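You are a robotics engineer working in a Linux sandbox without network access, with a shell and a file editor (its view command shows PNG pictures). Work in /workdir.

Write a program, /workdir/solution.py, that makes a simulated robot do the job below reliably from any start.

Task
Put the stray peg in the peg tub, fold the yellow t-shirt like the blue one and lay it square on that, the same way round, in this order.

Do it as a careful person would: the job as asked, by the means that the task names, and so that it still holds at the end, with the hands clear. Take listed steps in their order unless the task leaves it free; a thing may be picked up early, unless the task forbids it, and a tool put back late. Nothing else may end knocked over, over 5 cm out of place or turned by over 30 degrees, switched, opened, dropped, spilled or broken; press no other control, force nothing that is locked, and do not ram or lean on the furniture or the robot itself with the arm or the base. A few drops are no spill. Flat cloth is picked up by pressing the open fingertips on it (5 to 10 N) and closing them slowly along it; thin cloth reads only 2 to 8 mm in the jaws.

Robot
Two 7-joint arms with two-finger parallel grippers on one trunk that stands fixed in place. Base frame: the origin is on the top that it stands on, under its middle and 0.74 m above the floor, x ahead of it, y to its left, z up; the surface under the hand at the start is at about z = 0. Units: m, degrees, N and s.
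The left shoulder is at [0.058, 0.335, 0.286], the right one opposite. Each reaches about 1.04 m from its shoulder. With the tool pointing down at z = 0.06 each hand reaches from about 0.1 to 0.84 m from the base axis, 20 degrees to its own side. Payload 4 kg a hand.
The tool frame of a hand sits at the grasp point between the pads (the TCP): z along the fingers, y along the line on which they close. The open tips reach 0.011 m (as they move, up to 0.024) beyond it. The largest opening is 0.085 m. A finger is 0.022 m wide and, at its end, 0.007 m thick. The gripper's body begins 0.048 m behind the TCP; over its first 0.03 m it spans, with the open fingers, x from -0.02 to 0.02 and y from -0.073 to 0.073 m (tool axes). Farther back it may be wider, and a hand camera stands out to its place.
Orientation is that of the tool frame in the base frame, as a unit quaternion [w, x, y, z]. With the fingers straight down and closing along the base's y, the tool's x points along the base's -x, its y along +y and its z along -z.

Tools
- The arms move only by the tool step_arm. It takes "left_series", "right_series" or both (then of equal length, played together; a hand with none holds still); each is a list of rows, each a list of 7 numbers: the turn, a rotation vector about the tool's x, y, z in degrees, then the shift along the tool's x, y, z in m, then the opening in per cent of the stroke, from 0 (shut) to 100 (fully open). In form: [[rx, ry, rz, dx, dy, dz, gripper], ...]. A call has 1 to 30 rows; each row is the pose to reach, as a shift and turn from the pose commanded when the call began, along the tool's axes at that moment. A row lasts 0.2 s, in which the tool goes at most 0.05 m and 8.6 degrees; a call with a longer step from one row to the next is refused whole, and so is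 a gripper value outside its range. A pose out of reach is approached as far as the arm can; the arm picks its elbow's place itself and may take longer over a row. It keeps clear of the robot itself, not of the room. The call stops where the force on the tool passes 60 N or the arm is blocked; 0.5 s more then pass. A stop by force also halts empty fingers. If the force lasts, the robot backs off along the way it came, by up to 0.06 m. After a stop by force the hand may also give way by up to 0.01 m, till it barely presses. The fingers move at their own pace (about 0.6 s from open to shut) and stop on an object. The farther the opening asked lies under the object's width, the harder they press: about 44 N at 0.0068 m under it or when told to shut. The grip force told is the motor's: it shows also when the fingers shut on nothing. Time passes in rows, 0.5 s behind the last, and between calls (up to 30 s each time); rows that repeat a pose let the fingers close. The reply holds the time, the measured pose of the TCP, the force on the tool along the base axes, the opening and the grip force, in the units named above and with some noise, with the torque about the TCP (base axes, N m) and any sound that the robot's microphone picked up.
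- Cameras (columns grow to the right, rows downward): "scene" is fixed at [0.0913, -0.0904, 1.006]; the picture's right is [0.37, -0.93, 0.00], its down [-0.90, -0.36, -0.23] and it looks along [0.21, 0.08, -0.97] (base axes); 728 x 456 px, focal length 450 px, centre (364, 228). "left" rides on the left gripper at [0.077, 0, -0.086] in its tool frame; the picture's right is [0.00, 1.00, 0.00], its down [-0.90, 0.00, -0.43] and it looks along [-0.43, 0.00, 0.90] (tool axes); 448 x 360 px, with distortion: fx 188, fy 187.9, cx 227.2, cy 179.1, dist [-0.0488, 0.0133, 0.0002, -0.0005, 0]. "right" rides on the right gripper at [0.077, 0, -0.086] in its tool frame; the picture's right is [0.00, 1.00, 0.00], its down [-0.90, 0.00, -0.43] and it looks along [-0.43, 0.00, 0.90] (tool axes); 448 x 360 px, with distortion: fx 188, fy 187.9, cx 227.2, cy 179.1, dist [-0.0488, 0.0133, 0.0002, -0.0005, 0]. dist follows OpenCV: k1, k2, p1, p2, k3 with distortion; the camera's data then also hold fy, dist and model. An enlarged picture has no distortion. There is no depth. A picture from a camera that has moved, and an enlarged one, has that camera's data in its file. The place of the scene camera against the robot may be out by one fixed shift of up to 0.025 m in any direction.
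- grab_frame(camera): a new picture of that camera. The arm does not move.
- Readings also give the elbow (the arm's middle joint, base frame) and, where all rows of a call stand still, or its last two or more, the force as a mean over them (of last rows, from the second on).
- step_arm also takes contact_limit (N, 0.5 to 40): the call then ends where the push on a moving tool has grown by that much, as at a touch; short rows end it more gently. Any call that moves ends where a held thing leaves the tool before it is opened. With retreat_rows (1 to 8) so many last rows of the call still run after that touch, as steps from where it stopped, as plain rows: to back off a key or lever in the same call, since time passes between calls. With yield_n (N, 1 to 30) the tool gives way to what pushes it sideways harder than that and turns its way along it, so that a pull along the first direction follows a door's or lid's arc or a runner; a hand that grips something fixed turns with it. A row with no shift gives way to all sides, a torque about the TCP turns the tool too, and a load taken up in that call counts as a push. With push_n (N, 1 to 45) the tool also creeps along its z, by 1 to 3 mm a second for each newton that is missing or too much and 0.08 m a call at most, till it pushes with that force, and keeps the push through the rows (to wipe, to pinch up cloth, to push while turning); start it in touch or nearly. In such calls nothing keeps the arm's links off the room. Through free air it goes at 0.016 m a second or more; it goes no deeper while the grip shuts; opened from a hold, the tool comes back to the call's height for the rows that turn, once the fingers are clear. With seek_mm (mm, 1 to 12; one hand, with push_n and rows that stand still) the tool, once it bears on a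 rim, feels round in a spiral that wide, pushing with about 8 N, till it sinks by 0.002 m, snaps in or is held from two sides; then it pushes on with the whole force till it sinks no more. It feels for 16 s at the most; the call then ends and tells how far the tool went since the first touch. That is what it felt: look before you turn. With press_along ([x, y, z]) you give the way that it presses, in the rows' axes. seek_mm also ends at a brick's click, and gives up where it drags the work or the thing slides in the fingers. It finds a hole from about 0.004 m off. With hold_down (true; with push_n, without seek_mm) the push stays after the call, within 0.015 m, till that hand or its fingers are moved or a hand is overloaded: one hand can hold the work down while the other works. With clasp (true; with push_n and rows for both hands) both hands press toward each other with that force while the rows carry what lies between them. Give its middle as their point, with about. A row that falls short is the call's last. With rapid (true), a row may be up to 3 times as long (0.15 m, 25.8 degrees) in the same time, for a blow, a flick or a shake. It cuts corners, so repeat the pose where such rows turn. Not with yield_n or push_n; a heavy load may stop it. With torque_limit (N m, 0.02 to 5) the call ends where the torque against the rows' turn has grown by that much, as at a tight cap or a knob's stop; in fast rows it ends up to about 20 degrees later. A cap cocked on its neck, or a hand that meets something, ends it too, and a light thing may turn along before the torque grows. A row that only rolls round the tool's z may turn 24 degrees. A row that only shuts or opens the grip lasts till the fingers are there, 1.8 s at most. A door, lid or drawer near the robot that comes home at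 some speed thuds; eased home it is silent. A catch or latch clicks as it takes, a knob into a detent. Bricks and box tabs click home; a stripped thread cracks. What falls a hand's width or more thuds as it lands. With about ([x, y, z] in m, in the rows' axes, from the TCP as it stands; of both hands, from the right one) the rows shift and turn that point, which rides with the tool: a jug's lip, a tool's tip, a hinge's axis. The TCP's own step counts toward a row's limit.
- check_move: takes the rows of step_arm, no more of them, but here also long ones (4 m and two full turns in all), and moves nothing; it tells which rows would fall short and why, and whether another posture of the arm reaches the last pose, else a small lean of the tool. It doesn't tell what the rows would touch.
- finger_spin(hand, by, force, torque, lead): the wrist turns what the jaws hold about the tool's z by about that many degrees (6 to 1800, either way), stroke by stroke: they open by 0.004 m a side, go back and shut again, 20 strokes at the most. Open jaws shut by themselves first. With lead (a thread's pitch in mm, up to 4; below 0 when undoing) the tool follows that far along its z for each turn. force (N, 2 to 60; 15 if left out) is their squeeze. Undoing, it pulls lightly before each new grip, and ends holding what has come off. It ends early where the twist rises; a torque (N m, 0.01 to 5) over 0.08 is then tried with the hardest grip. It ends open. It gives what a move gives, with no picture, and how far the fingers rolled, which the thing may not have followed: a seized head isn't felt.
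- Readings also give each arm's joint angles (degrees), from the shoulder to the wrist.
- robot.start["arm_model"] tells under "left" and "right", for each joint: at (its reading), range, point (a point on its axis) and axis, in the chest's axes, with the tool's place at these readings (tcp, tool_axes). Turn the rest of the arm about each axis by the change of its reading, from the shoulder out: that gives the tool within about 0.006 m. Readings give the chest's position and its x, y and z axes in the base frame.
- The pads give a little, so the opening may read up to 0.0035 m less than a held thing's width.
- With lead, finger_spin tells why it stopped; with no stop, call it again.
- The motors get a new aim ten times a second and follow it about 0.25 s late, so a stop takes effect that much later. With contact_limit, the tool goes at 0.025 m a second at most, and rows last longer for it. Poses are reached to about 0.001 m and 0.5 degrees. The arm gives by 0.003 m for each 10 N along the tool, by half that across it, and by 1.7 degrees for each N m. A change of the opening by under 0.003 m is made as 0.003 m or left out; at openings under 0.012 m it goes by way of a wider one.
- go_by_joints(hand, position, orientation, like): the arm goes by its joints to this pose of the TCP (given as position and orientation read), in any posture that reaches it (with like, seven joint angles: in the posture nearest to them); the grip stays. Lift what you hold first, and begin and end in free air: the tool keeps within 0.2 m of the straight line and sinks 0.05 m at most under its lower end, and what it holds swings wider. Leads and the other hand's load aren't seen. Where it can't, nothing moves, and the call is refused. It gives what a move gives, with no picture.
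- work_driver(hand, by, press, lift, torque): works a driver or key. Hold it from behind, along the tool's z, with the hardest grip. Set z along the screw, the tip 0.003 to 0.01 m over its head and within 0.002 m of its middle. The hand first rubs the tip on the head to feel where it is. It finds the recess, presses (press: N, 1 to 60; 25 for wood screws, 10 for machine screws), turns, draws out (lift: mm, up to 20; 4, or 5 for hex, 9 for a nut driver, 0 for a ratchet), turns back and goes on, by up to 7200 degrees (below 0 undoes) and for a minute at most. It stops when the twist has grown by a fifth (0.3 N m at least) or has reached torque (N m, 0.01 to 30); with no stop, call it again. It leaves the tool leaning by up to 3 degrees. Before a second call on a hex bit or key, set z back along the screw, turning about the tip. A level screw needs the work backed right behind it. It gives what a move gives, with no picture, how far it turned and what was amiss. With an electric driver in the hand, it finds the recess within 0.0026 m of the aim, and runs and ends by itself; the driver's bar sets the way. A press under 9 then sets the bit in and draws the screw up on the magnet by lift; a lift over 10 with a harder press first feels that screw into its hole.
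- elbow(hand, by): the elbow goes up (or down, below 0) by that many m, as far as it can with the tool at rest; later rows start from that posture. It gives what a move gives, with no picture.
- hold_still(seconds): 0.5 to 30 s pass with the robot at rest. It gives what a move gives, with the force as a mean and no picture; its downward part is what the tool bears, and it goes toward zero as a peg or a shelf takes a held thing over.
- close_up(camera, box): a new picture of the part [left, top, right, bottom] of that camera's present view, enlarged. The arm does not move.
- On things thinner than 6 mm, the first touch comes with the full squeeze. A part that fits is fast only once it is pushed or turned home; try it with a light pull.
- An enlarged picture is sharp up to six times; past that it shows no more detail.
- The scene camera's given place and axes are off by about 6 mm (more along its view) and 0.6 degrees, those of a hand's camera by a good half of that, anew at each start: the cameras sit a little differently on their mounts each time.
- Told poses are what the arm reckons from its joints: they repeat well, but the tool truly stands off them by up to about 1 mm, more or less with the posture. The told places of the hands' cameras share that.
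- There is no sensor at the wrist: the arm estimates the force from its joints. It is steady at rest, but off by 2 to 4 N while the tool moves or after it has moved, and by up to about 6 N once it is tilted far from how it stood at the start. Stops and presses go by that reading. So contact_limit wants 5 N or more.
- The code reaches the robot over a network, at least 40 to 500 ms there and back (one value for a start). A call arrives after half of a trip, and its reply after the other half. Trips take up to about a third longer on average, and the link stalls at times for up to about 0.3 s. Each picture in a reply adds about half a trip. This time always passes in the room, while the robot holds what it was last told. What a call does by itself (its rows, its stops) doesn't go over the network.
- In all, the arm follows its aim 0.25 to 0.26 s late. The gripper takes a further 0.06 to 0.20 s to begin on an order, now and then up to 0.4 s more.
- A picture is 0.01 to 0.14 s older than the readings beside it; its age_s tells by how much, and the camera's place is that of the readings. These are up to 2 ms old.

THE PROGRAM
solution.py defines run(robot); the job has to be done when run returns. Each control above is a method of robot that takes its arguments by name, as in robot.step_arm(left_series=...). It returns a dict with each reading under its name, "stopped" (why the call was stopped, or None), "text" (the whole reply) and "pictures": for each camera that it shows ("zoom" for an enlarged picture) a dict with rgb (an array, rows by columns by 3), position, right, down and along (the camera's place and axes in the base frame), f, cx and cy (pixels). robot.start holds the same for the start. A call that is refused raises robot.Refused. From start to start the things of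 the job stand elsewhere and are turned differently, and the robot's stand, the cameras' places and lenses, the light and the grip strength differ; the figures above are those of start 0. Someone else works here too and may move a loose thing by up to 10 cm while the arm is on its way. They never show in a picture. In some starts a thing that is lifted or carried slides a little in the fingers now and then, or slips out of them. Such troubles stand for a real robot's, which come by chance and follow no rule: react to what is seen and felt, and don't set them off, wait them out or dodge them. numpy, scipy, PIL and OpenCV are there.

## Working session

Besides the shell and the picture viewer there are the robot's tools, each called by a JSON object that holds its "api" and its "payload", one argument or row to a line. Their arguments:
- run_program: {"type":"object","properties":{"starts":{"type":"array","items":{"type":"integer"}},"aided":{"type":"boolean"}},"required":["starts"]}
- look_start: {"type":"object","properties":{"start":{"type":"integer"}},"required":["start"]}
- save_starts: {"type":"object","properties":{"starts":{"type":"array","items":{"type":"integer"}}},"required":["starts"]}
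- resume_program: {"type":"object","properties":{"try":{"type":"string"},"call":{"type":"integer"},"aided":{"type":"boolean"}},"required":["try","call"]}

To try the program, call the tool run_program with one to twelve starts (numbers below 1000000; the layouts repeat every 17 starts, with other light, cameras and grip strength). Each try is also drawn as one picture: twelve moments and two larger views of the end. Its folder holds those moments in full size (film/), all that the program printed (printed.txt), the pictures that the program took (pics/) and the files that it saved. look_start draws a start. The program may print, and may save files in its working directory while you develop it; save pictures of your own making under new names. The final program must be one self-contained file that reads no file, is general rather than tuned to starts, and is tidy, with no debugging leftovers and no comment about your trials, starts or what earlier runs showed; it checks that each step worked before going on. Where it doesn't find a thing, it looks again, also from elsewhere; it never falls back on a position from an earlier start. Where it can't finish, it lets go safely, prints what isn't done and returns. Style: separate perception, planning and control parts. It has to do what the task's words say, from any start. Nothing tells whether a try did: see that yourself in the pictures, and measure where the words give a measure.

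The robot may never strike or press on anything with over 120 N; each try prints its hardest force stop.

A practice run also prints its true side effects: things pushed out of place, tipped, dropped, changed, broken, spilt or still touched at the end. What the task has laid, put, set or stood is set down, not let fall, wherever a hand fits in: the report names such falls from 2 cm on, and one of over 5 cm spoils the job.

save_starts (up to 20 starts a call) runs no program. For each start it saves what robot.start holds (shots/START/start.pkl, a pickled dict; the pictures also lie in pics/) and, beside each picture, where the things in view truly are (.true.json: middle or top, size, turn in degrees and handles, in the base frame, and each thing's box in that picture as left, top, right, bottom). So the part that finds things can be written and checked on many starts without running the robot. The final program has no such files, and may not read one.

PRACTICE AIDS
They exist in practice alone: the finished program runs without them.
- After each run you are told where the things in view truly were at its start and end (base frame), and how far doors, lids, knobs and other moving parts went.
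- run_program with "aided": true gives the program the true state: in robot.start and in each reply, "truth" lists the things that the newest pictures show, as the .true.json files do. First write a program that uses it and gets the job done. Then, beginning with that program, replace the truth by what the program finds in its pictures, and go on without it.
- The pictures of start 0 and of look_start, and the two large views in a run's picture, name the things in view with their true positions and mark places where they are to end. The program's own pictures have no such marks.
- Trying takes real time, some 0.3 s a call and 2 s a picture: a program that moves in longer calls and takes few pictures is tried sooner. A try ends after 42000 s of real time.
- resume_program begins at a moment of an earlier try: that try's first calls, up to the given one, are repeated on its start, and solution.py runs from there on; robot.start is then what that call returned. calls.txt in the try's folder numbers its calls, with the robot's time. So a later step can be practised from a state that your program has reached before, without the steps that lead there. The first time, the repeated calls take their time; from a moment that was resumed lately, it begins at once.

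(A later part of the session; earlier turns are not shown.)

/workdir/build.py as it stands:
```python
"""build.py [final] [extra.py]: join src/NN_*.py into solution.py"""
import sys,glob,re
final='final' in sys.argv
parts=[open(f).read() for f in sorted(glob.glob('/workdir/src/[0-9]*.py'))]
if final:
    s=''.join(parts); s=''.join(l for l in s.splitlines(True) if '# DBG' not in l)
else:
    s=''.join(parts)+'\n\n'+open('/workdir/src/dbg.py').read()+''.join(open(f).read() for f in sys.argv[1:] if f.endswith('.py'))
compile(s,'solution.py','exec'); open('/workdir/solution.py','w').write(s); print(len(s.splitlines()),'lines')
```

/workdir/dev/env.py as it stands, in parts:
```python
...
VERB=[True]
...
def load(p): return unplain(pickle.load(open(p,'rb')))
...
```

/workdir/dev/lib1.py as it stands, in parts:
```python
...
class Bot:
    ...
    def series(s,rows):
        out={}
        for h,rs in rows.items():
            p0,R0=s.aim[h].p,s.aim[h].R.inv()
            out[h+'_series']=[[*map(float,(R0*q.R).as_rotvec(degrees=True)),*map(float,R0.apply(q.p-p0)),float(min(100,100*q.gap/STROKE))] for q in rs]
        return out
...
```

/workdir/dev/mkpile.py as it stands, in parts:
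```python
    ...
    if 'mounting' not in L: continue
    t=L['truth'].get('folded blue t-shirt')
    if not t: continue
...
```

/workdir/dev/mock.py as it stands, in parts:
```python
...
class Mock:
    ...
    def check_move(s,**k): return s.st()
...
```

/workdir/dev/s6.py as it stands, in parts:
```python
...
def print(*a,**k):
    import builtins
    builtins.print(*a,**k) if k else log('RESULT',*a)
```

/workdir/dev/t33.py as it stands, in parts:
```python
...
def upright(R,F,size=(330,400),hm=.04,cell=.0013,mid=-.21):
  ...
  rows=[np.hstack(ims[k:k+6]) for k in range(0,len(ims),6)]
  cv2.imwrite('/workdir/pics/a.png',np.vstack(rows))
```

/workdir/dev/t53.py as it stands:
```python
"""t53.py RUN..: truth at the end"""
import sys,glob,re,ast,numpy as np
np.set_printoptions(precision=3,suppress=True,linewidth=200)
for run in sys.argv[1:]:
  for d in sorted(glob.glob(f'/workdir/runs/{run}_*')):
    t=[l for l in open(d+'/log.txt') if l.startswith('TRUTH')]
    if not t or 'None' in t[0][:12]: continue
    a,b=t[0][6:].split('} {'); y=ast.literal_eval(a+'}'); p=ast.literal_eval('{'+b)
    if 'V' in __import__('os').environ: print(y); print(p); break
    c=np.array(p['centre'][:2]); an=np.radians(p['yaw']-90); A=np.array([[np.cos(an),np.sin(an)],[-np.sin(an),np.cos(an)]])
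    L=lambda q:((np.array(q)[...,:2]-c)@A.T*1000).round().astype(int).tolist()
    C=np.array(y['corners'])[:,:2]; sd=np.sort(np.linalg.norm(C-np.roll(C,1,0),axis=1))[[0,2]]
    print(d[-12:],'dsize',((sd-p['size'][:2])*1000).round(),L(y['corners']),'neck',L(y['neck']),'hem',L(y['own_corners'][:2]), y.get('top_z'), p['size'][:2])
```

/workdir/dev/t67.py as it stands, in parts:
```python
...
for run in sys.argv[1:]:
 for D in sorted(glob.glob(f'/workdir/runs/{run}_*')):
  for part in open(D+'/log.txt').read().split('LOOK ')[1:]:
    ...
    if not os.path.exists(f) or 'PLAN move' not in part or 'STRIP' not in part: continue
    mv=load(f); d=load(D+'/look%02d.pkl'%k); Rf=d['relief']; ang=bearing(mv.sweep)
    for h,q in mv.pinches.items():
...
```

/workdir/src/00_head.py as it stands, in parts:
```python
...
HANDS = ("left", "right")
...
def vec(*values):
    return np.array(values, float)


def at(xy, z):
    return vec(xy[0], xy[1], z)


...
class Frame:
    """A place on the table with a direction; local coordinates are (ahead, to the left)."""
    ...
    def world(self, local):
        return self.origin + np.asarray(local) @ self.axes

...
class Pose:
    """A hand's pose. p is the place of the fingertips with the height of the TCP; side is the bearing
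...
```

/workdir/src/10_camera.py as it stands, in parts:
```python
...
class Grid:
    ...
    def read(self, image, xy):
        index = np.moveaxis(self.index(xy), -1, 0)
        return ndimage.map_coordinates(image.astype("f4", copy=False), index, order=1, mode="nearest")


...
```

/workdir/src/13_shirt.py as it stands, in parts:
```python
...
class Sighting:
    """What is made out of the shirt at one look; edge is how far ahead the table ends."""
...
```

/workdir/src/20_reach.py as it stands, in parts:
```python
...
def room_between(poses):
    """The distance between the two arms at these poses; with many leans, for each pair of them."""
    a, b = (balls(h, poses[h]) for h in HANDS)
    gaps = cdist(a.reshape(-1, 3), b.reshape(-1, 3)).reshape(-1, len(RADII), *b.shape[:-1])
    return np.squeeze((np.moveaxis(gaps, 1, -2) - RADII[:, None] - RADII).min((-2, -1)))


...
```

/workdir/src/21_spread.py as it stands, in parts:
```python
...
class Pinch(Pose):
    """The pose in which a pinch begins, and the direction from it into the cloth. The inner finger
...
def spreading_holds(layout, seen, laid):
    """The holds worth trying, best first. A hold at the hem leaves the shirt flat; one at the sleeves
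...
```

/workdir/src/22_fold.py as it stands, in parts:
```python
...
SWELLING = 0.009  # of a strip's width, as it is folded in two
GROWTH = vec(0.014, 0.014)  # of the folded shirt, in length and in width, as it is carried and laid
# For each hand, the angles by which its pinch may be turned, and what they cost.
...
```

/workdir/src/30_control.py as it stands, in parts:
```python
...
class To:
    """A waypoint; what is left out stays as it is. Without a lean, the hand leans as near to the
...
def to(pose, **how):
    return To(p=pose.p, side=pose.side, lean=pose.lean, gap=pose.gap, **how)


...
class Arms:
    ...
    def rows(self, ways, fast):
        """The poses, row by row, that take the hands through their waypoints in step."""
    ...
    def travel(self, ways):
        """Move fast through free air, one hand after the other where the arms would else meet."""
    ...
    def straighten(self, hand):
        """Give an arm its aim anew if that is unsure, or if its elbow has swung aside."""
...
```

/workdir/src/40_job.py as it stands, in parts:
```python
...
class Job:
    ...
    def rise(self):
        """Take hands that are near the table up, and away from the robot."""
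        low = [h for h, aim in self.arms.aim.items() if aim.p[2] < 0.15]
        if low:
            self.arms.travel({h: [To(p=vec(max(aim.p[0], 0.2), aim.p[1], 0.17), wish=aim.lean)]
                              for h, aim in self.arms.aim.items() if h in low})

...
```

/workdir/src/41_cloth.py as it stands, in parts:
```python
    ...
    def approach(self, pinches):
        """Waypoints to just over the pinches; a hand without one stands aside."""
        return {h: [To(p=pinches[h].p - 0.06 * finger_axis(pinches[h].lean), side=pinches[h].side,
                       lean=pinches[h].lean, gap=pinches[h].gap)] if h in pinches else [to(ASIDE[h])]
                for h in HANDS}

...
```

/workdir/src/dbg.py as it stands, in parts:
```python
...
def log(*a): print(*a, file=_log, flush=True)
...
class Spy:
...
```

```bash
cd /workdir; for d in runs/051*; do echo "== $d holds $(grep -c 'PLAN [chst]' $d/log.txt)"; grep -hE 'HALF|STRIP|PACKET|FINAL|RESULT' $d/log.txt | sed -E 's/\[[^]]*\]//; s/ -?[0-9]+\/-?[0-9]+//g; s/Done: .*/Done/' | cut -c1-150; done; cd dev; python3 t53.py 051 | cut -c1-130
```

```text
== runs/051_start121 holds 9
HALF wider 2 shift -8.0 -1.4 
STRIP  wid=0.3 sid=0.5 hem=0.3
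PACKET 1.1 hid 0.005  len=0.4 wid=0.1 sid=0.4 squ=0.2
FINAL  len=0.1 wid=0.1 sid=0.3 squ=0.3 edg=0.6 wid=0.1 tur=0.0 col=0.1 smo=0.6 blue 0.0
RESULT Done
== runs/051_start131 holds 4
HALF wider -6 shift -2.0 -4.5 
STRIP  wid=0.1 sid=0.1 hem=0.2
PACKET -5.1 hid -inf  len=0.1 wid=0.1 sid=0.7 squ=0.3
FINAL  len=0.2 wid=0.2 sid=0.2 squ=0.3 edg=0.6 wid=0.1 tur=0.6 col=0.3 smo=0.7 blue 0.0
RESULT Done
== runs/051_start147 holds 4
HALF wider 11 shift -3.0 -0.6 
STRIP  wid=0.1 sid=0.5 hem=0.2
PACKET 2.5 hid 0.017  len=0.0 wid=0.2 sid=0.3 squ=0.2
FINAL  len=0.4 wid=0.3 sid=0.4 squ=0.4 edg=0.8 wid=0.0 tur=0.2 col=0.0 smo=0.6 blue 0.0
RESULT Done
== runs/051_start164 holds 4
HALF wider 12 shift -2.0 1.0 
STRIP  wid=0.4 sid=0.4 hem=0.2
PACKET -2.2 hid 0.009  len=0.4 wid=0.5 sid=0.3 squ=0.3
FINAL  len=0.4 wid=0.3 sid=0.4 squ=0.2 edg=0.6 wid=0.1 tur=0.3 col=0.4 smo=0.7 blue 0.0
RESULT Done
== runs/051_start220 holds 10
HALF wider 0 shift -2.0 -1.0 
STRIP  wid=0.1 sid=0.2 hem=0.1
PACKET -0.6 hid 0.003  len=0.1 wid=0.1 sid=0.3 squ=0.2
FINAL  len=0.0 wid=0.3 sid=0.8 squ=0.3 edg=0.5 wid=0.3 tur=0.2 col=0.3 smo=0.8 blue 0.0
RESULT Done
== runs/051_start227 holds 4
HALF wider 2 shift -2.0 -0.2 
STRIP  wid=0.3 sid=0.3 hem=0.2
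PACKET 0.9 hid -inf  len=0.1 wid=0.2 sid=0.3 squ=0.2
FINAL  len=0.0 wid=0.3 sid=0.3 squ=0.3 edg=0.3 wid=0.1 tur=0.1 col=0.3 smo=0.8 blue 0.0
RESULT Done
== runs/051_start228 holds 22
HALF wider -14 shift -1.0 -0.8 
STRIP  wid=0.2 sid=0.3 hem=-0.0
STRIP  wid=0.1 sid=0.3 hem=-0.0
HALF wider -28 shift 5.0 -1.9 
STRIP  wid=5.5 sid=7.8 hem=-1.4
RESULT Not done: fold the yellow t-shirt and lay it on the blue one (the yellow shirt could not be spread flat).
== runs/051_start234 holds 4
HALF wider 8 shift 2.0 0.6 
STRIP  wid=0.0 sid=0.1 hem=0.1
PACKET 0.6 hid -inf  len=0.0 wid=0.2 sid=0.2 squ=0.3
FINAL  len=0.0 wid=0.6 sid=0.4 squ=0.1 edg=0.4 wid=0.3 tur=0.1 col=0.6 smo=0.7 blue 0.0
RESULT Done
== runs/051_start236 holds 11
HALF wider 5 shift -6.0 -1.9 
STRIP  wid=0.3 sid=0.2 hem=0.1
PACKET -1.1 hid 0.001  len=0.1 wid=0.0 sid=0.2 squ=0.1
FINAL  len=0.2 wid=0.3 sid=0.2 squ=0.2 edg=0.3 wid=0.2 tur=0.2 col=0.1 smo=0.6 blue 0.0
RESULT Done
== runs/051_start259 holds 3
HALF wider -7 shift -1.0 -0.3 
STRIP  wid=0.2 sid=0.2 hem=0.0
PACKET 0.3 hid 0.002  len=0.0 wid=0.2 sid=0.1 squ=0.2
FINAL  len=0.1 wid=0.3 sid=0.8 squ=0.2 edg=0.6 wid=0.3 tur=0.2 col=0.1 smo=0.7 blue 0.0
RESULT Done
== runs/051_start269 holds 19
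HALF wider -16 shift -2.0 -0.8 
STRIP  wid=0.2 sid=0.2 hem=0.1
PACKET 1.2 hid -inf  len=0.1 wid=0.5 sid=0.3 squ=0.2
FINAL  len=0.1 wid=0.9 sid=0.2 squ=0.2 edg=0.7 wid=0.8 tur=0.1 col=0.4 smo=0.8 blue 0.0
HALF wider -4 shift 1.0 -0.4 
STRIP  wid=0.2 sid=0.2 hem=0.1
PACKET -0.4 hid 0.007  len=0.1 wid=0.3 sid=0.5 squ=0.2
FINAL  len=0.4 wid=0.4 sid=0.7 squ=0.2 edg=0.5 wid=0.2 tur=0.5 col=0.2 smo=0.7 blue 0.0
RESULT Done
== runs/051_start277 holds 9
HALF wider 11 shift -0.0 -0.2 
STRIP  wid=0.1 sid=0.2 hem=0.1
PACKET 0.2 hid -inf  len=0.1 wid=0.3 sid=0.5 squ=0.1
FINAL  len=0.1 wid=0.6 sid=0.6 squ=0.1 edg=0.5 wid=0.2 tur=0.1 col=0.3 smo=0.7 blue 0.0
RESULT Done
051_start121 dsize [-26. -22.] [[-90, 103], [-91, -87], [116, -76], [116, 87]] neck [-99, 10] hem [[-71, -39], [-58, 16]] 0.078 [0
051_start131 dsize [-28. -40.] [[-96, 88], [-101, -73], [86, -104], [114, 56]] neck [-107, 23] hem [[-57, -12], [-72, 55]] 0.083 [
051_start147 dsize [-18. -42.] [[-74, 94], [-66, -92], [123, -78], [111, 93]] neck [-83, 6] hem [[-71, -36], [-85, 8]] 0.079 [0.18
051_start164 dsize [-27. -23.] [[-89, 95], [-94, -87], [113, -81], [116, 81]] neck [-109, 0] hem [[-35, -14], [-39, 65]] 0.083 [0.
051_start220 dsize [-23. -37.] [[-87, 88], [-87, -101], [117, -72], [105, 93]] neck [-105, -13] hem [[-66, -36], [-55, 69]] 0.086 
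051_start227 dsize [-22. -35.] [[-82, 94], [-79, -91], [118, -77], [112, 90]] neck [-101, 4] hem [[-39, -25], [-61, 22]] 0.084 [0.
051_start228 dsize [-72. -81.] [[13, -591], [100, -670], [221, -618], [142, -493]] neck [187, -568] hem [[95, -614], [108, -565]] 
051_start234 dsize [-31. -25.] [[-91, -93], [115, -69], [110, 89], [-94, 75]] neck [-104, -2] hem [[-75, -29], [-46, 43]] 0.08 [0.
051_start236 dsize [-12. -31.] [[-86, 89], [-88, -101], [114, -86], [112, 91]] neck [-98, -4] hem [[-65, -33], [-59, 37]] 0.076 [0
051_start259 dsize [-27. -26.] [[-98, -87], [104, -76], [103, 87], [-105, 92]] neck [-111, 23] hem [[-72, -38], [-90, 79]] 0.079 [
051_start269 dsize [-40. -32.] [[-93, -78], [104, -83], [118, 65], [-81, 107]] neck [-97, 32] hem [[-73, -37], [-82, 45]] 0.08 [0.
051_start277 dsize [-28. -34.] [[-99, -93], [95, -76], [104, 85], [-98, 83]] neck [-111, 3] hem [[-81, -34], [-71, 46]] 0.079 [0.1
```

```bash
cd /workdir; grep -hE 'FINAL' runs/051*/log.txt | cut -c1-62; cd dev; cat > t68.py <<'E'
"""all finals of a run"""
from t33 import *
import re
VERB[0]=False
ims=[]
for run in sys.argv[1:]:
 for D in sorted(glob.glob(f'/workdir/runs/{run}_*')):
  for part in open(D+'/log.txt').read().split('LOOK ')[1:]:
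    if 'FINAL' not in part: continue
    d=load(D+'/look%02d.pkl'%int(part.split()[0])); R=d['relief']
    t=d['truth'].get('folded blue t-shirt'); F=Frame(vec(*t['centre'][:2]),t['yaw']-90) if t else d['layout'].pile
    a,b,px=upright(R,F,size=(240,280),mid=0,hm=.06,cell=.0011)
    cv2.polylines(a,[np.array([px(F.world((x*.1145,y*.0945))) for x,y in((1,1),(1,-1),(-1,-1),(-1,1))])],True,(255,255,255),1)
    cv2.putText(a,D.split('start')[1],(4,16),0,.55,(255,255,255),1); ims.append(a)
ims+=[ims[0]*0]*(-len(ims)%6)
cv2.imwrite('/workdir/pics/a.png',np.vstack([np.hstack(ims[i:i+6]) for i in range(0,len(ims),6)]))
E
python3 t68.py 051
```

```text
FINAL [-0.116  0.121] 95/-80 98/-83 104/-89 106/-91 105/-89 le
FINAL [-0.116  0.112] 72/-104 84/-99 91/-96 96/-93 93/-86 len=
FINAL [-0.094  0.124] 90/-79 90/-91 90/-98 93/-95 79/-64 len=0
FINAL [-0.117  0.121] 81/-90 83/-93 92/-95 97/-93 91/-92 len=0
FINAL [-0.115  0.119] 88/-80 86/-85 99/-94 101/-101 84/-99 len
FINAL [-0.108  0.118] 90/-86 100/-87 95/-89 95/-90 75/-87 len=
FINAL [-0.111  0.118] 89/-84 85/-87 87/-92 91/-95 79/-92 len=0
FINAL [-0.109  0.119] 90/-86 91/-87 91/-96 91/-97 90/-98 len=0
FINAL [-0.119  0.108] 91/-80 95/-82 99/-87 111/-91 98/-86 len=
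FINAL [-0.112  0.117] 80/-77 84/-78 92/-79 90/-79 86/-79 len=0
FINAL [-0.106  0.117] 78/-86 88/-88 94/-93 106/-91 97/-76 len=
FINAL [-0.117  0.111] 80/-83 84/-86 85/-90 92/-93 80/-93 len=0
```

View /workdir/pics/a.png

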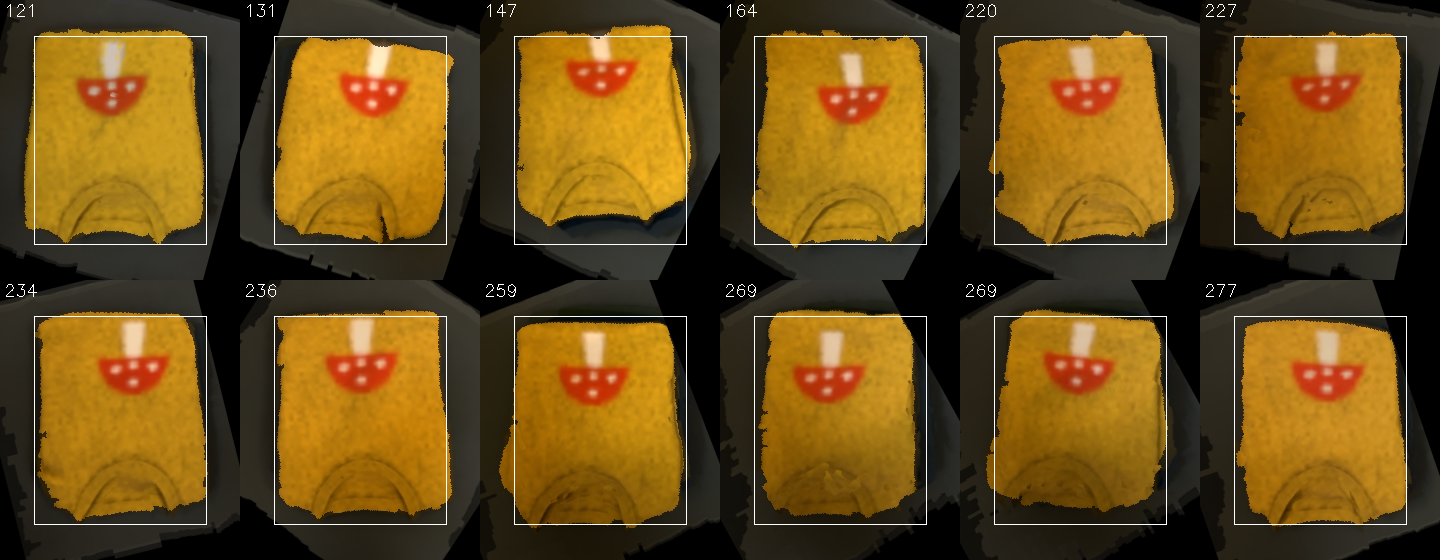

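```bash
cd /workdir; sed -i 's/^GROWTH = vec(0.014, 0.014)/GROWTH = vec(0.008, 0.008)/' src/22_fold.py; cat > dev/seq.py <<'E'
import sys,re
for a in sys.argv[1:]:
  run,_,st=a.partition(':')
  for s in st.split(','):
    out=[]
    for part in open(f'/workdir/runs/{run}_start{s}/log.txt').read().split('LOOK ')[1:]:
        w=part.split(); m=re.search(r'flat\? mis (\S+) ang (\S+) (\[.*?\]) (\w+) ?(CUFF)?',part); p=re.search(r'PLAN (\w+)',part); l=re.search(r'\nlay (\w+) \[(.*?)\] (\S+)',part)
        out.append('%s:%s'%(w[0],w[4][1:])+(' m%.0f%s%s'%(float(m[1]),m[4][0],'C' if m[5] else '') if m else '')+(' '+p[1][:3] if p else '')+('!' if 'MISSED' in part else '')+(' %s%d %s'%(l[1][0],l[2].count(',')+1,l[3][1:4]) if l else '')+(' >>' if 'out of reach, ' in part else ''))
    print(s,' | '.join(out))
E
python3 dev/seq.py 051:228,269,236,220,277,121; sed -n '/^class Sighting/,/^@dataclass/p' src/13_shirt.py
```

```text
228 1:.23 m22dC cor! c2 .34 | 2:.7 m14u cor c2 .48 | 3:.57 m18d cor c2 .46 | 4:.66 m12d hem h2 .30 | 5:.96 m4d mov | 6:.69 mov | 7:.49 mov! | 8:.48 mov! | 9:.25 m18dC cor c2 .40 | 10:.68 m13d cor c2 .50 | 11:.63 m20d cor c2 .48 | 12:.7 m11dC hem h2 .30 | 13:.93 m3u sle s2 .5 | 14:.69 m11d tur t2 .30 | 15:.62 m14uC tur c1 .0 | 16:.34 m20d cor c2 .37 | 17:.48 m20dC cor c2 .50 | 18:.68 m14d cor c2 .50 | 19:.7 m11d hem h2 .30 | 20:.96 m3d mov | 21:.64 mov >> | 22:.47 >> | 23:.47 m20dC cor c2 .30 | 24:.59 m18dC cor c2 .36 | 25:.79 m12dC cor c1 .0 | 26:.39 m21d cor c2 .48 | 27:.62 m16d cor c2 .30 | 28:.4 m17dC cor c2 .42 | 29:.39 m20dC cor c1 .0
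269 1:.23 m23u cor c2 .19 | 2:.34 m19uC cor c2 .41 | 3:.68 m12u hem h2 .30 | 4:.98 m4d mov | 5:.69 mov | 6:.48 mov | 7:.25 mov | 8:.26 | 9:.26 m17uC cor c2 .18 | 10:.37 m19uC cor c2 .34 | 11:.74 m11dC cor c2 .49 | 12:.53 m18dC cor c2 .42 | 13:.64 m15dC hem h2 .30 | 14:.92 m6u tur t2 .30 | 15:.62 m15dC tur t2 .30 | 16:.58 m18d tur t2 .30 | 17:.61 m17dC tur t2 .30 | 18:.6 m16uC tur t2 .30 | 19:.61 m16uC tur t2 .30 | 20:.63 m14uC tur t2 .30 | 21:.62 m17uC tur t2 .30 | 22:.63 m15uC tur t2 .30 | 23:.6 m17uC tur t2 .30 | 24:.62 m16uC hem h2 .30 | 25:.9 m6dC mov | 26:.66 mov | 27:.48 mov | 28:.25 mov | 29:.27
236 1:.23 m22uC cor c1 .0 | 2:.31 m19dC cor c2 .41 | 3:.61 m13d cor c2 .36 | 4:.37 m17dC cor c2 .36 | 5:.32 m18dC cor c2 .36 | 6:.25 m20dC cor c2 .38 | 7:.36 m18uC cor c2 .49 | 8:.28 m21d cor c2 .33 | 9:.68 m12uC cor c2 .34 | 10:.89 m4d sle s2 .48 | 11:.68 m11d hem h2 .30 | 12:.95 m5d mov | 13:.71 mov | 14:.5 mov | 15:.26 mov | 16:.28
220 1:.23 m22uC cor! c2 .34 | 2:.7 m14u cor c2 .44 | 3:.6 m17d cor c2 .47 | 4:.67 m15d hem h2 .30 | 5:.99 m4dC sle s2 .48 | 6:.74 m11d hem h2 .30 | 7:.97 m4dC sle s2 .49 | 8:.72 m12d hem h2 .30 | 9:.94 m4dC sle s2 .45 | 10:.73 m12d hem h2 .30 | 11:.94 m4dC mov | 12:.71 mov | 13:.51 mov | 14:.25 mov >> | 15:.29
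277 1:.23 m23u cor! c2 .32 | 2:.65 m14u cor c2 .45 | 3:.69 m12u cor c1 .0 | 4:.3 m19dC cor c2 .43 | 5:.75 m17d hem h2 .30 | 6:.91 m5u tur t2 .30 | 7:.6 m16uC hem h2 .30 | 8:.95 m5dC sle s2 .44 | 9:.68 m11d hem h2 .30 | 10:.93 m5d mov | 11:.75 mov | 12:.5 mov! | 13:.25 mov | 14:.27
121 1:.22 m22dC cor c2 .31 | 2:.48 m19uC cor c2 .47 | 3:.66 m18d hem! h2 .30 | 4:.88 m6u hem h2 .30 | 5:.87 m5dC sle s2 .46 | 6:.7 m15d hem h2 .30 | 7:.87 m6dC sle s2 .46 | 8:.73 m11dC hem h2 .30 | 9:.95 m4d hem h2 .30 | 10:.95 m6d mov | 11:.7 mov! | 12:.48 mov | 13:.26 mov >> | 14:.29
class Sighting:
    """What is made out of the shirt at one look; edge is how far ahead the table ends."""
    relief: Relief
    edge: float

    @cached_property
    def spots(self):
        return edge_spots(self.relief)

    @cached_property
    def corners(self):
        """The best corners of the outline, best first."""
        found = []
        for spot in sorted(self.spots, key=lambda s: -s.merit):
            if len(found) < 9 and all(length(spot.xy - other.xy) > 0.055 for other in found):
                found.append(spot)
        return found

    @cached_property
    def fit(self):
        return fit_pattern(self.relief, self.edge)

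    @cached_property
    def face_up(self):
        return print_place(self.relief) is not None

    def landmarks(self, name, reach):
        """The hem's corners or the sleeves' ends by the pattern, left one first; None unless both show."""
        pair = [spot_near(self.spots, self.fit.world(LANDMARKS[name] * (1, OUTWARD[h])), reach) for h in HANDS]
        return pair if all(pair) else None

    def farthest(self, direction):
        return max(self.spots, key=lambda spot: spot.xy @ direction)

    def far_hem(self, place):
        """The hem's corners if it lies across the far end of a shirt that was laid from a place, else None."""
        ends = [self.farthest(heading(place.angle - 35 * OUTWARD[h])) for h in HANDS]
        ahead, across = place.local([spot.xy for spot in ends]).T
        square = ahead.mean() > 0.22 and np.ptp(ahead) < 0.07 and abs(across.mean()) < 0.07
        straight = bow_between(self.relief, *ends).max() < 0.022
        return ends if square and straight and abs(np.ptp(across) - HEM_WIDTH + 0.01) < 0.04 else None

    def likely_hem(self):
        """The corners between which the outline is most like the hem, or None."""
        likeness, pair = max(((hem_likeness(self.relief, *pair), pair) for pair in itertools.permutations(self.corners, 2)),
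                             key=lambda option: option[0])
        return pair if likeness > 0 else None

    @cached_property
    def cuffed(self):
        """Whether the hem of a shirt that is spread out is turned up along its edge."""
        band = self.fit.world(np.dstack(np.meshgrid(np.arange(-0.04, 0.04, 0.003) - SHIRT_LENGTH, np.linspace(-0.11, 0.11, 15))))
        heights = self.relief.grid.read(self.relief.height * morph(self.relief.mask, cv2.MORPH_ERODE, 2), band)
        return np.median(np.sort(heights)[:, -3]) > 0.0098

    def lies_flat(self):
        """Whether the body lies spread and smooth; a sleeve may be turned in."""
        relief, fit = self.relief, self.fit
        along, across = fit.local(relief.points).T
        heights = relief.height[relief.mask][(np.abs(across) < 0.085) & (along < -0.04) & (along > -0.33)]
        least = {"hem": 0.6, "side": 0.88, "shoulder": 0.45}
        log('  flat? mis %.1f ang %.0f' % (fit.misfit * 1000, fit.angle), np.round(list(fit.matches.values()), 1), 'up' if self.face_up else 'down', 'CUFF' * int(self.cuffed), len(heights) and np.percentile(heights, [50, 90, 98]).round(4))  # DBG
        return (fit.misfit < 0.009 and all(fit.matches[name] >= share for name, share in least.items())
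                and (np.percentile(heights, (90, 98)) < (0.0095, 0.015)).all())


@dataclass
```

```bash
cd /workdir/dev; python3 see.py 051:269 13 24 250; grep -E 'PLAN turn|lay turn|check' ../runs/051_start269/log.txt | cut -c1-200 | head -8; f() { cut -c1-330 | sed 's/hand out of reach, approached as far as the arm can//; s/ d\[[^]]*\]//g'; };  sed -n '/LOOK 7 /,/LOOK 9 /p' ../runs/051_start228/log.txt | f | grep -v 'straighten\|g85'
```

```text
PLAN turn {'left': ([0.194, 0.337], -91, [-6.0, -44.0]), 'right': ([0.191, 0.038], 89, [0.0, 0.0])} [0. 0.] 1 1.53
lay turn ['left', 'right'] 0.305 [0.39 0.07] 90 0.0
  check: left hand would fall short: row 9, 10 (row 9: the arm would meet the other arm; short by 0.001 m and 7.0 degrees; another posture of the arm reaches the last pose)
PLAN turn {'left': ([0.237, 0.051], -1, [-6.0, 0.0]), 'right': ([0.548, 0.05], 179, [0.0, 0.0])} [0. 0.] -90 0.6
lay turn ['left', 'right'] 0.305 [0.39 0.07] 90 0.0
  check: left hand would fall short: row 9, 10 (row 9: the arm would meet the other arm; short by 0.002 m and 9.0 degrees; another posture of the arm reaches the last pose)
PLAN turn {'left': ([0.24, 0.056], -2, [-6.0, 0.0]), 'right': ([0.544, 0.047], 178, [0.0, 0.0])} [0. 0.] -88 0.57
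lay turn ['left', 'right'] 0.305 [0.39 0.07] 90 0.0
LOOK 7 area 0.068 open 0.49 floor [ 0.0012  0.008  -0.0036]
STRIP [-0.437  0.003] 77/-83 79/-82 81/-79 81/-80 81/-81 81/-83 83/-83 83/-81 wid=0.2 sid=0.3 hem=-0.0
PLAN move {'left': ([0.073, 0.122], 62, [-12.0, 12.0]), 'right': ([0.125, -0.012], -43, [-18.0, 12.0])} [] 0 4.27
  [278.1 1825s] | l [0.087 0.11  0.081] s62 l[-12.  12.] g45.3 F[-0.3, -0.8, -1.0] e0.17 | r [ 0.144 -0.024  0.08 ] s-43 l[-18.  12.] g45.3 F[-0.6, -0.2, 0.2] e-0.20
  [281.2 1852s] | l [0.093 0.112 0.028] s62 l[-12.  12.] g0.0 F[-1.6, -0.5, 6.4] e0.12 | r [0.14  0.005 0.029] s-43 l[-18.  12.] g4.5 F[-2.7, -2.0, 10.4] e-0.15
MISSED ['left']
  [285.1 1895s] | l [0.104 0.106 0.028] s62 l[-12.  12.] g0.0 F[-1.8, 0.4, 5.8] e0.12
  [288.8 1931s] | l [0.105 0.106 0.086] s62 l[-12.  12.] g20.7 F[-0.1, -0.7, -0.4] e0.18 | r [0.141 0.005 0.09 ] s-43 l[-18.  12.] g21.3 F[0.2, 0.3, -0.9] e-0.18
  [290.1 1932s] | l [0.198 0.107 0.171] s62 l[-12.  12.] g20.7 F[-5.8, 1.8, -0.3] e0.24 | r [0.204 0.004 0.172] s-43 l[-18.  12.] g21.3 F[6.3, -4.3, -1.3] e-0.23
  in turn [0.02, 0.025, -0.044]
  [297.0 1936s] | r [ 0.3   -0.021  0.501] s0 l[0. 6.] g84.9 F[0.2, 0.4, 0.3] e-0.28
LOOK 8 area 0.068 open 0.48 floor [ 0.0012  0.008  -0.0036]
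STRIP [-0.443 -0.006] 77/-84 78/-84 81/-81 83/-80 83/-81 84/-85 84/-84 82/-85 wid=0.1 sid=0.3 hem=-0.0
PLAN move {'left': ([0.067, 0.125], 61, [-12.0, 12.0]), 'right': ([0.129, -0.003], -44, [-18.0, 18.0])} [] 0 3.98
  [313.0 1954s] | l [0.079 0.113 0.081] s61 l[-12.  12.] g45.3 F[0.8, -0.8, -0.3] e0.17 | r [ 0.148 -0.021  0.078] s-44 l[-18.  18.] g44.7 F[-0.3, -0.8, -1.9] e-0.22
  [315.7 1977s] | l [0.086 0.115 0.028] s61 l[-12.  12.] g0.0 F[-0.6, 0.4, 6.4] e0.12 | r [0.144 0.013 0.03 ] s-44 l[-18.  18.] g3.6 F[-1.6, -2.9, 8.3] e-0.18
MISSED ['left']
  [319.5 2028s] | l [0.097 0.108 0.028] s61 l[-12.  12.] g5.7 F[-2.5, -0.3, 7.8] e0.12
  [325.2 2110s] | l [0.43  0.249 0.055] s61 l[0. 0.] g0.0 F[-0.2, 0.6, -0.5] e0.27 | r [0.444 0.127 0.056] s-44 l[-6.  0.] g3.3 F[-0.5, -0.2, -1.4] e-0.02
  [327.4 2139s] | l [0.43  0.249 0.115] s61 l[0. 0.] g20.7 F[-0.5, -1.0, -1.6] e0.28 | r [0.444 0.126 0.119] s-44 l[-6.  0.] g21.3 F[-0.1, -0.4, -1.1] e-0.04
  [329.2 2142s] | l [0.431 0.249 0.169] s61 l[0. 0.] g20.7 F[0.0, -0.4, -0.3] e0.29 | r [0.444 0.126 0.169] s-44 l[-6.  0.] g21.3 F[0.0, -0.2, -0.6] e-0.05
LOOK 9 area 0.035 open 0.25 floor [ 0.0012  0.008  -0.0036]
```

View /workdir/pics/a.png

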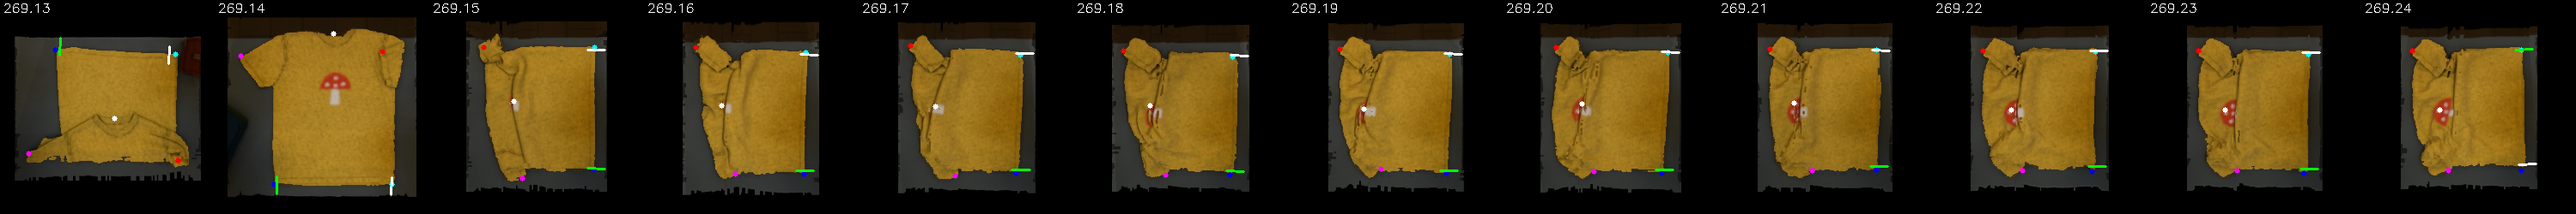

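```bash
cd /workdir/dev; cat > t69.py <<'E'
from env import *
VERB[0]=False
D='/workdir/runs/051_start269'
for k in (15,16,20,23,24):
    d=load(D+'/look%02d.pkl'%k); L=d['layout']; S=Sighting(d['relief'],L.edge)
    h=next(spreading_holds(L,S,d['laid'])); P=h.pinches
    V={hh:Pose(p.eye-vec(.077,0,.086),0.,vec(0,0),.085) for hh,p in zip(HANDS,d['plates'])}
    print(k,h.kind,round(h.cost,1),{a:(q.p.round(2).tolist(),round(q.side),q.lean.tolist()) for a,q in P.items()},'room both %.3f'%room_between(P),'l only %.3f'%room_between({**V,'left':P['left']}),'r only %.3f'%room_between({**V,'right':P['right']}))
E
python3 t69.py; grep -h 'check:' ../runs/0{44,45,46,51}*/log.txt | sed -E 's/row [0-9, ]+//g; s/short by .*//' | sort | uniq -c | sort -rn | head; sed -n '/LOOK 24 /,/LOOK 25 /p' ../runs/051_start269/log.txt | cut -c1-230 | head -8; grep -B3 'LOOK 15 ' ../runs/051_start269/log.txt | cut -c1-230; grep -B3 'LOOK 24 ' ../runs/051_start269/log.txt | cut -c1-230
```

```text
15 hem 0.7 {'left': ([0.55, 0.05, 0.02], -181, [14.0, 0.0]), 'right': ([0.24, 0.05, 0.02], -1, [0.0, 0.0])} room both 0.076 l only -0.056 r only 0.222
16 hem 0.8 {'left': ([0.54, 0.05, 0.02], -182, [14.0, 0.0]), 'right': ([0.24, 0.06, 0.02], -2, [0.0, 0.0])} room both 0.069 l only -0.057 r only 0.219
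20 hem 0.8 {'left': ([0.54, 0.04, 0.02], -182, [14.0, 0.0]), 'right': ([0.23, 0.06, 0.02], -2, [0.0, 0.0])} room both 0.073 l only -0.059 r only 0.214
23 hem 0.7 {'left': ([0.54, 0.05, 0.02], -181, [12.0, 0.0]), 'right': ([0.23, 0.05, 0.02], -1, [0.0, 0.0])} room both 0.071 l only -0.056 r only 0.218
24 hem 0.6 {'left': ([0.54, 0.05, 0.02], -179, [8.0, 0.0]), 'right': ([0.24, 0.04, 0.02], 1, [0.0, 0.0])} room both 0.073 l only -0.052 r only 0.232
     13   check: left hand would fall short: (: the arm would meet the other arm; 
      7   check: right hand would fall short: (: the arm would meet the robot's body; 
      4   check: right hand would fall short: (: joint 7 at its end (1 is at the shoulder); 
      3   check: left hand would fall short: (: the arm would meet the robot's body; 
      2   check: right hand would fall short: (: the arm would meet the other arm; 
LOOK 24 area 0.088 open 0.62 floor [-0.0008  0.0083  0.0003]
  flat? mis 16.1 ang 2 [0.9 0.5 0.  0.1] up CUFF [0.0151 0.0288 0.0389]
PLAN hem {'left': ([0.543, 0.051], -179, [8.0, 0.0]), 'right': ([0.243, 0.043], 1, [0.0, 0.0])} [0. 0.] 88 0.6
  in turn [0.028, -0.068, 0.03]
  [755.0 4225s] | r [0.243 0.042 0.083] s1 l[0. 0.] d[ 0. -0. -0.] g45.1 F[-0.6, -1.0, 0.1] e-0.15
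  [758.4 4227s] | l [0.535 0.051 0.083] s-179 l[8. 0.] d[0. 0. 0.] g45.1 F[1.6, -1.0, -1.6] e0.25
  [760.8 4240s] | l [0.543 0.074 0.027] s-179 l[8. 0.] d[0. 1. 1.] g3.2 F[1.1, -3.0, 0.2] e0.25 | r [0.243 0.065 0.027] s1 l[0. 0.] d[0. 0. 2.] g3.2 F[0.3, -3.7, 5.0] e-0.10
  [765.0 4272s] | l [0.42  0.285 0.459] s-90 l[0. 0.] d[ 0. -0. -1.] g3.2 F[2.4, -0.3, -1.9] e0.34 | r [ 0.42  -0.005  0.46 ] s90 l[2. 2.] d[-0. -0.  0.] g3.2 F[-1.4, -0.8, -1.0] e-0.25
  [437.6 3091s] | l [0.38  0.399 0.48 ] s0 l[0. 0.] d[ 0.  0. -0.] g85.2 F[1.8, -1.3, -1.3] e0.34 | r [0.36 0.1  0.42] s0 l[2. 0.] d[-0.  0.  1.] g85.2 F[-0.9, -1.6, -0.9] e-0.13
  straighten right [67.4, 30.8, 26.6, 45.7, -12.4, 104.2, -47.3] [53.0, 31.1, -7.1, 43.8, 5.5, 104.5, -57.5]
  [439.9 3092s] | r [0.36  0.099 0.42 ] s0 l[2. 0.] d[ 0. -0.  1.] g85.2 F[-1.7, 0.6, -0.3] e-0.16
LOOK 15 area 0.091 open 0.62 floor [-0.002   0.0079  0.0008]
  [749.0 4219s] | l [0.38  0.399 0.48 ] s0 l[0. 0.] d[ 0. -0. -0.] g85.2 F[2.1, -0.7, -2.2] e0.34 | r [0.36  0.099 0.42 ] s0 l[2. 0.] d[ 0. -0. -0.] g85.2 F[0.0, -1.2, -0.7] e-0.13
  straighten right [65.7, 30.8, 22.6, 45.4, -9.9, 104.1, -48.8] [52.5, 31.0, -7.8, 44.1, 5.7, 104.2, -57.6]
  [751.2 4220s] | r [0.361 0.099 0.42 ] s0 l[2. 0.] d[ 1. -0.  0.] g85.2 F[-1.0, -1.2, -0.8] e-0.16
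LOOK 24 area 0.088 open 0.62 floor [-0.0008  0.0083  0.0003]
```

```bash
cd /workdir; cat > dev/s9.py <<'E'
def run(robot):
    job=Job(Spy(robot)); A=job.arms
    for lean,y in ((14,.05),(0,.05),(14,-.03)):
        job.rise(); A.travel({'left':[To(p=vec(.38,.399,.48),side=0,gap=.085)],'right':[To(p=vec(.36,.1,.42),side=0,gap=.085)]})
        for h in HANDS: A.straighten(h)
        P={'left':Pinch(vec(.55,y,.075),-181.,vec(lean,0),.045,vec(0,1)),'right':Pinch(vec(.24,y,.075),-1.,vec(0,0),.045,vec(0,1))}
        low={h:replace(q,p=at(q.p,.0235)) for h,q in P.items()}
        ways=job.approach(low)
        for h,q in low.items(): ways[h].append(to(q))
        log('CASE',lean,y,robot.check_move(**A.series(A.rows(ways,True)))['text'])
        log('  travel',A.travel(job.approach({h:replace(q,p=at(q.p,.04)) for h,q in P.items()})),[A.state[h+'_joint angles'] for h in HANDS],[A.state[h+'_elbow'] for h in HANDS])
E
python3 build.py dev/s9.py
```

```text
2302 lines
```

{"api": "run_program", "payload": {
  "starts": [269],
  "aided": true
}}

```text
start 269: the program ran to its end; ended at 33 s after 17 calls; force stops 0; side effects: none; picture: runs/052_start269/film.png
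truly, at the start (base frame, m): stray peg middle [0.267, 0.063, 0.005], turned 72.0 degrees; peg tub top [0.454, -0.102, 0.004], turned 77.0 degrees; yellow t-shirt middle [0.401, 0.154, 0.022], its own corners (two of the hem, then the upper outer ends) [[0.446, 0.181, 0.005], [0.433, 0.165, 0.002], [0.344, 0.19, 0.001], [0.511, 0.117, 0.001]], the middle of its top edge [0.376, 0.094, 0.002], 23% lying open; peg tub middle [0.454, -0.102, 0.02], turned 77.0 degrees; folded blue t-shirt middle [0.305, 0.532, 0.031], turned 61.0 degrees; folded green t-shirt middle [0.312, 0.534, 0.01], turned 59.0 degrees
truly, at the end (base frame, m): stray peg middle [0.267, 0.063, 0.005], turned 72.0 degrees; peg tub top [0.454, -0.102, 0.004], turned 77.0 degrees; yellow t-shirt middle [0.401, 0.154, 0.022], its own corners (two of the hem, then the upper outer ends) [[0.446, 0.181, 0.005], [0.433, 0.165, 0.002], [0.344, 0.19, 0.001], [0.511, 0.117, 0.001]], the middle of its top edge [0.376, 0.094, 0.002], 23% lying open; peg tub middle [0.454, -0.102, 0.02], turned 77.0 degrees
```

```bash
cd /workdir; d=$(ls -d runs/* | tail -1); echo $d; grep -v straighten $d/log.txt | sed 's/ F\[[^]]*\]//g' | cut -c1-330
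```

```text
runs/052_start269
  [5.2 3s] | l [0.38 0.4  0.48] s0 l[0. 0.] d[-0.  1.  1.] g85.2 e0.35 | r [0.36  0.101 0.42 ] s0 l[0. 2.] d[1. 1. 0.] g85.2 e-0.14
  [7.3 4s] | l [0.38 0.4  0.48] s0 l[0. 0.] d[-0.  1.  0.] g85.2 e0.34
  [9.3 5s] | r [0.36 0.1  0.42] s0 l[0. 2.] d[ 0. -0. -1.] g85.2 e-0.17
CASE 14 0.05 left hand would fall short: row 9, 10 (row 9: the arm would meet the other arm; short by 0.001 m and 8.0 degrees; another posture of the arm reaches the last pose)
  in turn [0.02, -0.066, 0.03]
  [11.4 7s] | r [0.24  0.049 0.1  ] s-1 l[0. 0.] d[ 0. -1. -0.] g45.1 e-0.14
  [14.7 9s] | l [0.536 0.051 0.098] s-181 l[14.  0.] d[1. 1. 0.] g45.1 e0.25
  travel True [[18.4, 41.2, -26.5, 95.6, 40.6, 41.6, 113.9], [60.1, 31.0, -6.1, 108.4, 4.8, 40.8, -70.1]] [[0.3231, 0.249, 0.604], [0.1728, -0.1448, 0.647]]
  [16.3 10s] | l [0.536 0.05  0.169] s-181 l[14.  0.] d[ 1. -0. -1.] g45.1 e0.27 | r [0.24 0.05 0.17] s-1 l[0. 0.] d[ 0. -0.  0.] g45.1 e-0.19
  in turn [0.02, 0.03, -0.079]
  [19.0 11s] | l [0.379 0.398 0.48 ] s0 l[0. 0.] d[-1. -1. -0.] g85.2 e0.34
  [20.7 12s] | r [0.36 0.1  0.42] s0 l[0. 2.] d[ 0. -0. -0.] g85.2 e-0.17
CASE 0 0.05 left hand would fall short: row 9, 10 (row 9: the arm would meet the other arm; short by 0.001 m and 6.0 degrees; another posture of the arm reaches the last pose)
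  [23.8 15s] | l [0.55  0.05  0.099] s-181 l[0. 0.] d[-0. -0. -1.] g45.1 e0.27 | r [0.24 0.05 0.1 ] s-1 l[0. 0.] d[-0. -0.  0.] g45.1 e-0.14
  travel True [[12.1, 51.0, -34.7, 76.3, 30.2, 62.2, 130.2], [60.7, 31.0, -5.6, 108.3, 4.8, 40.9, -70.3]] [[0.379, 0.2679, 0.554], [0.1711, -0.1441, 0.6471]]
  [24.6 15s] | l [0.55  0.049 0.17 ] s-181 l[0. 0.] d[ 0. -1.  0.] g45.1 e0.28 | r [0.239 0.049 0.17 ] s-1 l[0. 0.] d[-1. -1.  0.] g45.1 e-0.19
  [27.6 17s] | l [0.379 0.399 0.48 ] s0 l[0. 0.] d[-1.  0.  0.] g85.2 e0.34 | r [0.36 0.1  0.42] s0 l[0. 2.] d[ 0. -0. -0.] g85.2 e-0.17
CASE 14 -0.03 left hand would fall short: row 9, 10 (row 9: the arm would meet the other arm; short by 0.003 m and 14.0 degrees; another posture of the arm reaches the last pose)
right hand would fall short: row 10 (row 10: the arm would meet the other arm; short by 0.021 m and 0.0 degrees; another posture of the arm reaches the last pose)
  in turn [0.02, -0.089, 0.03]
  [30.0 19s] | r [ 0.24 -0.03  0.1 ] s-1 l[0. 0.] d[-0. -0. -0.] g45.1 e-0.19
  [33.2 21s] | l [ 0.536 -0.029  0.099] s-181 l[14.  0.] d[0. 1. 1.] g45.1 e0.20
  travel True [[25.3, 47.1, -29.7, 84.1, 42.0, 50.2, 109.5], [54.2, 24.5, -5.8, 121.4, 4.0, 34.2, -63.8]] [[0.339, 0.205, 0.574], [0.1661, -0.1919, 0.6689]]
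```

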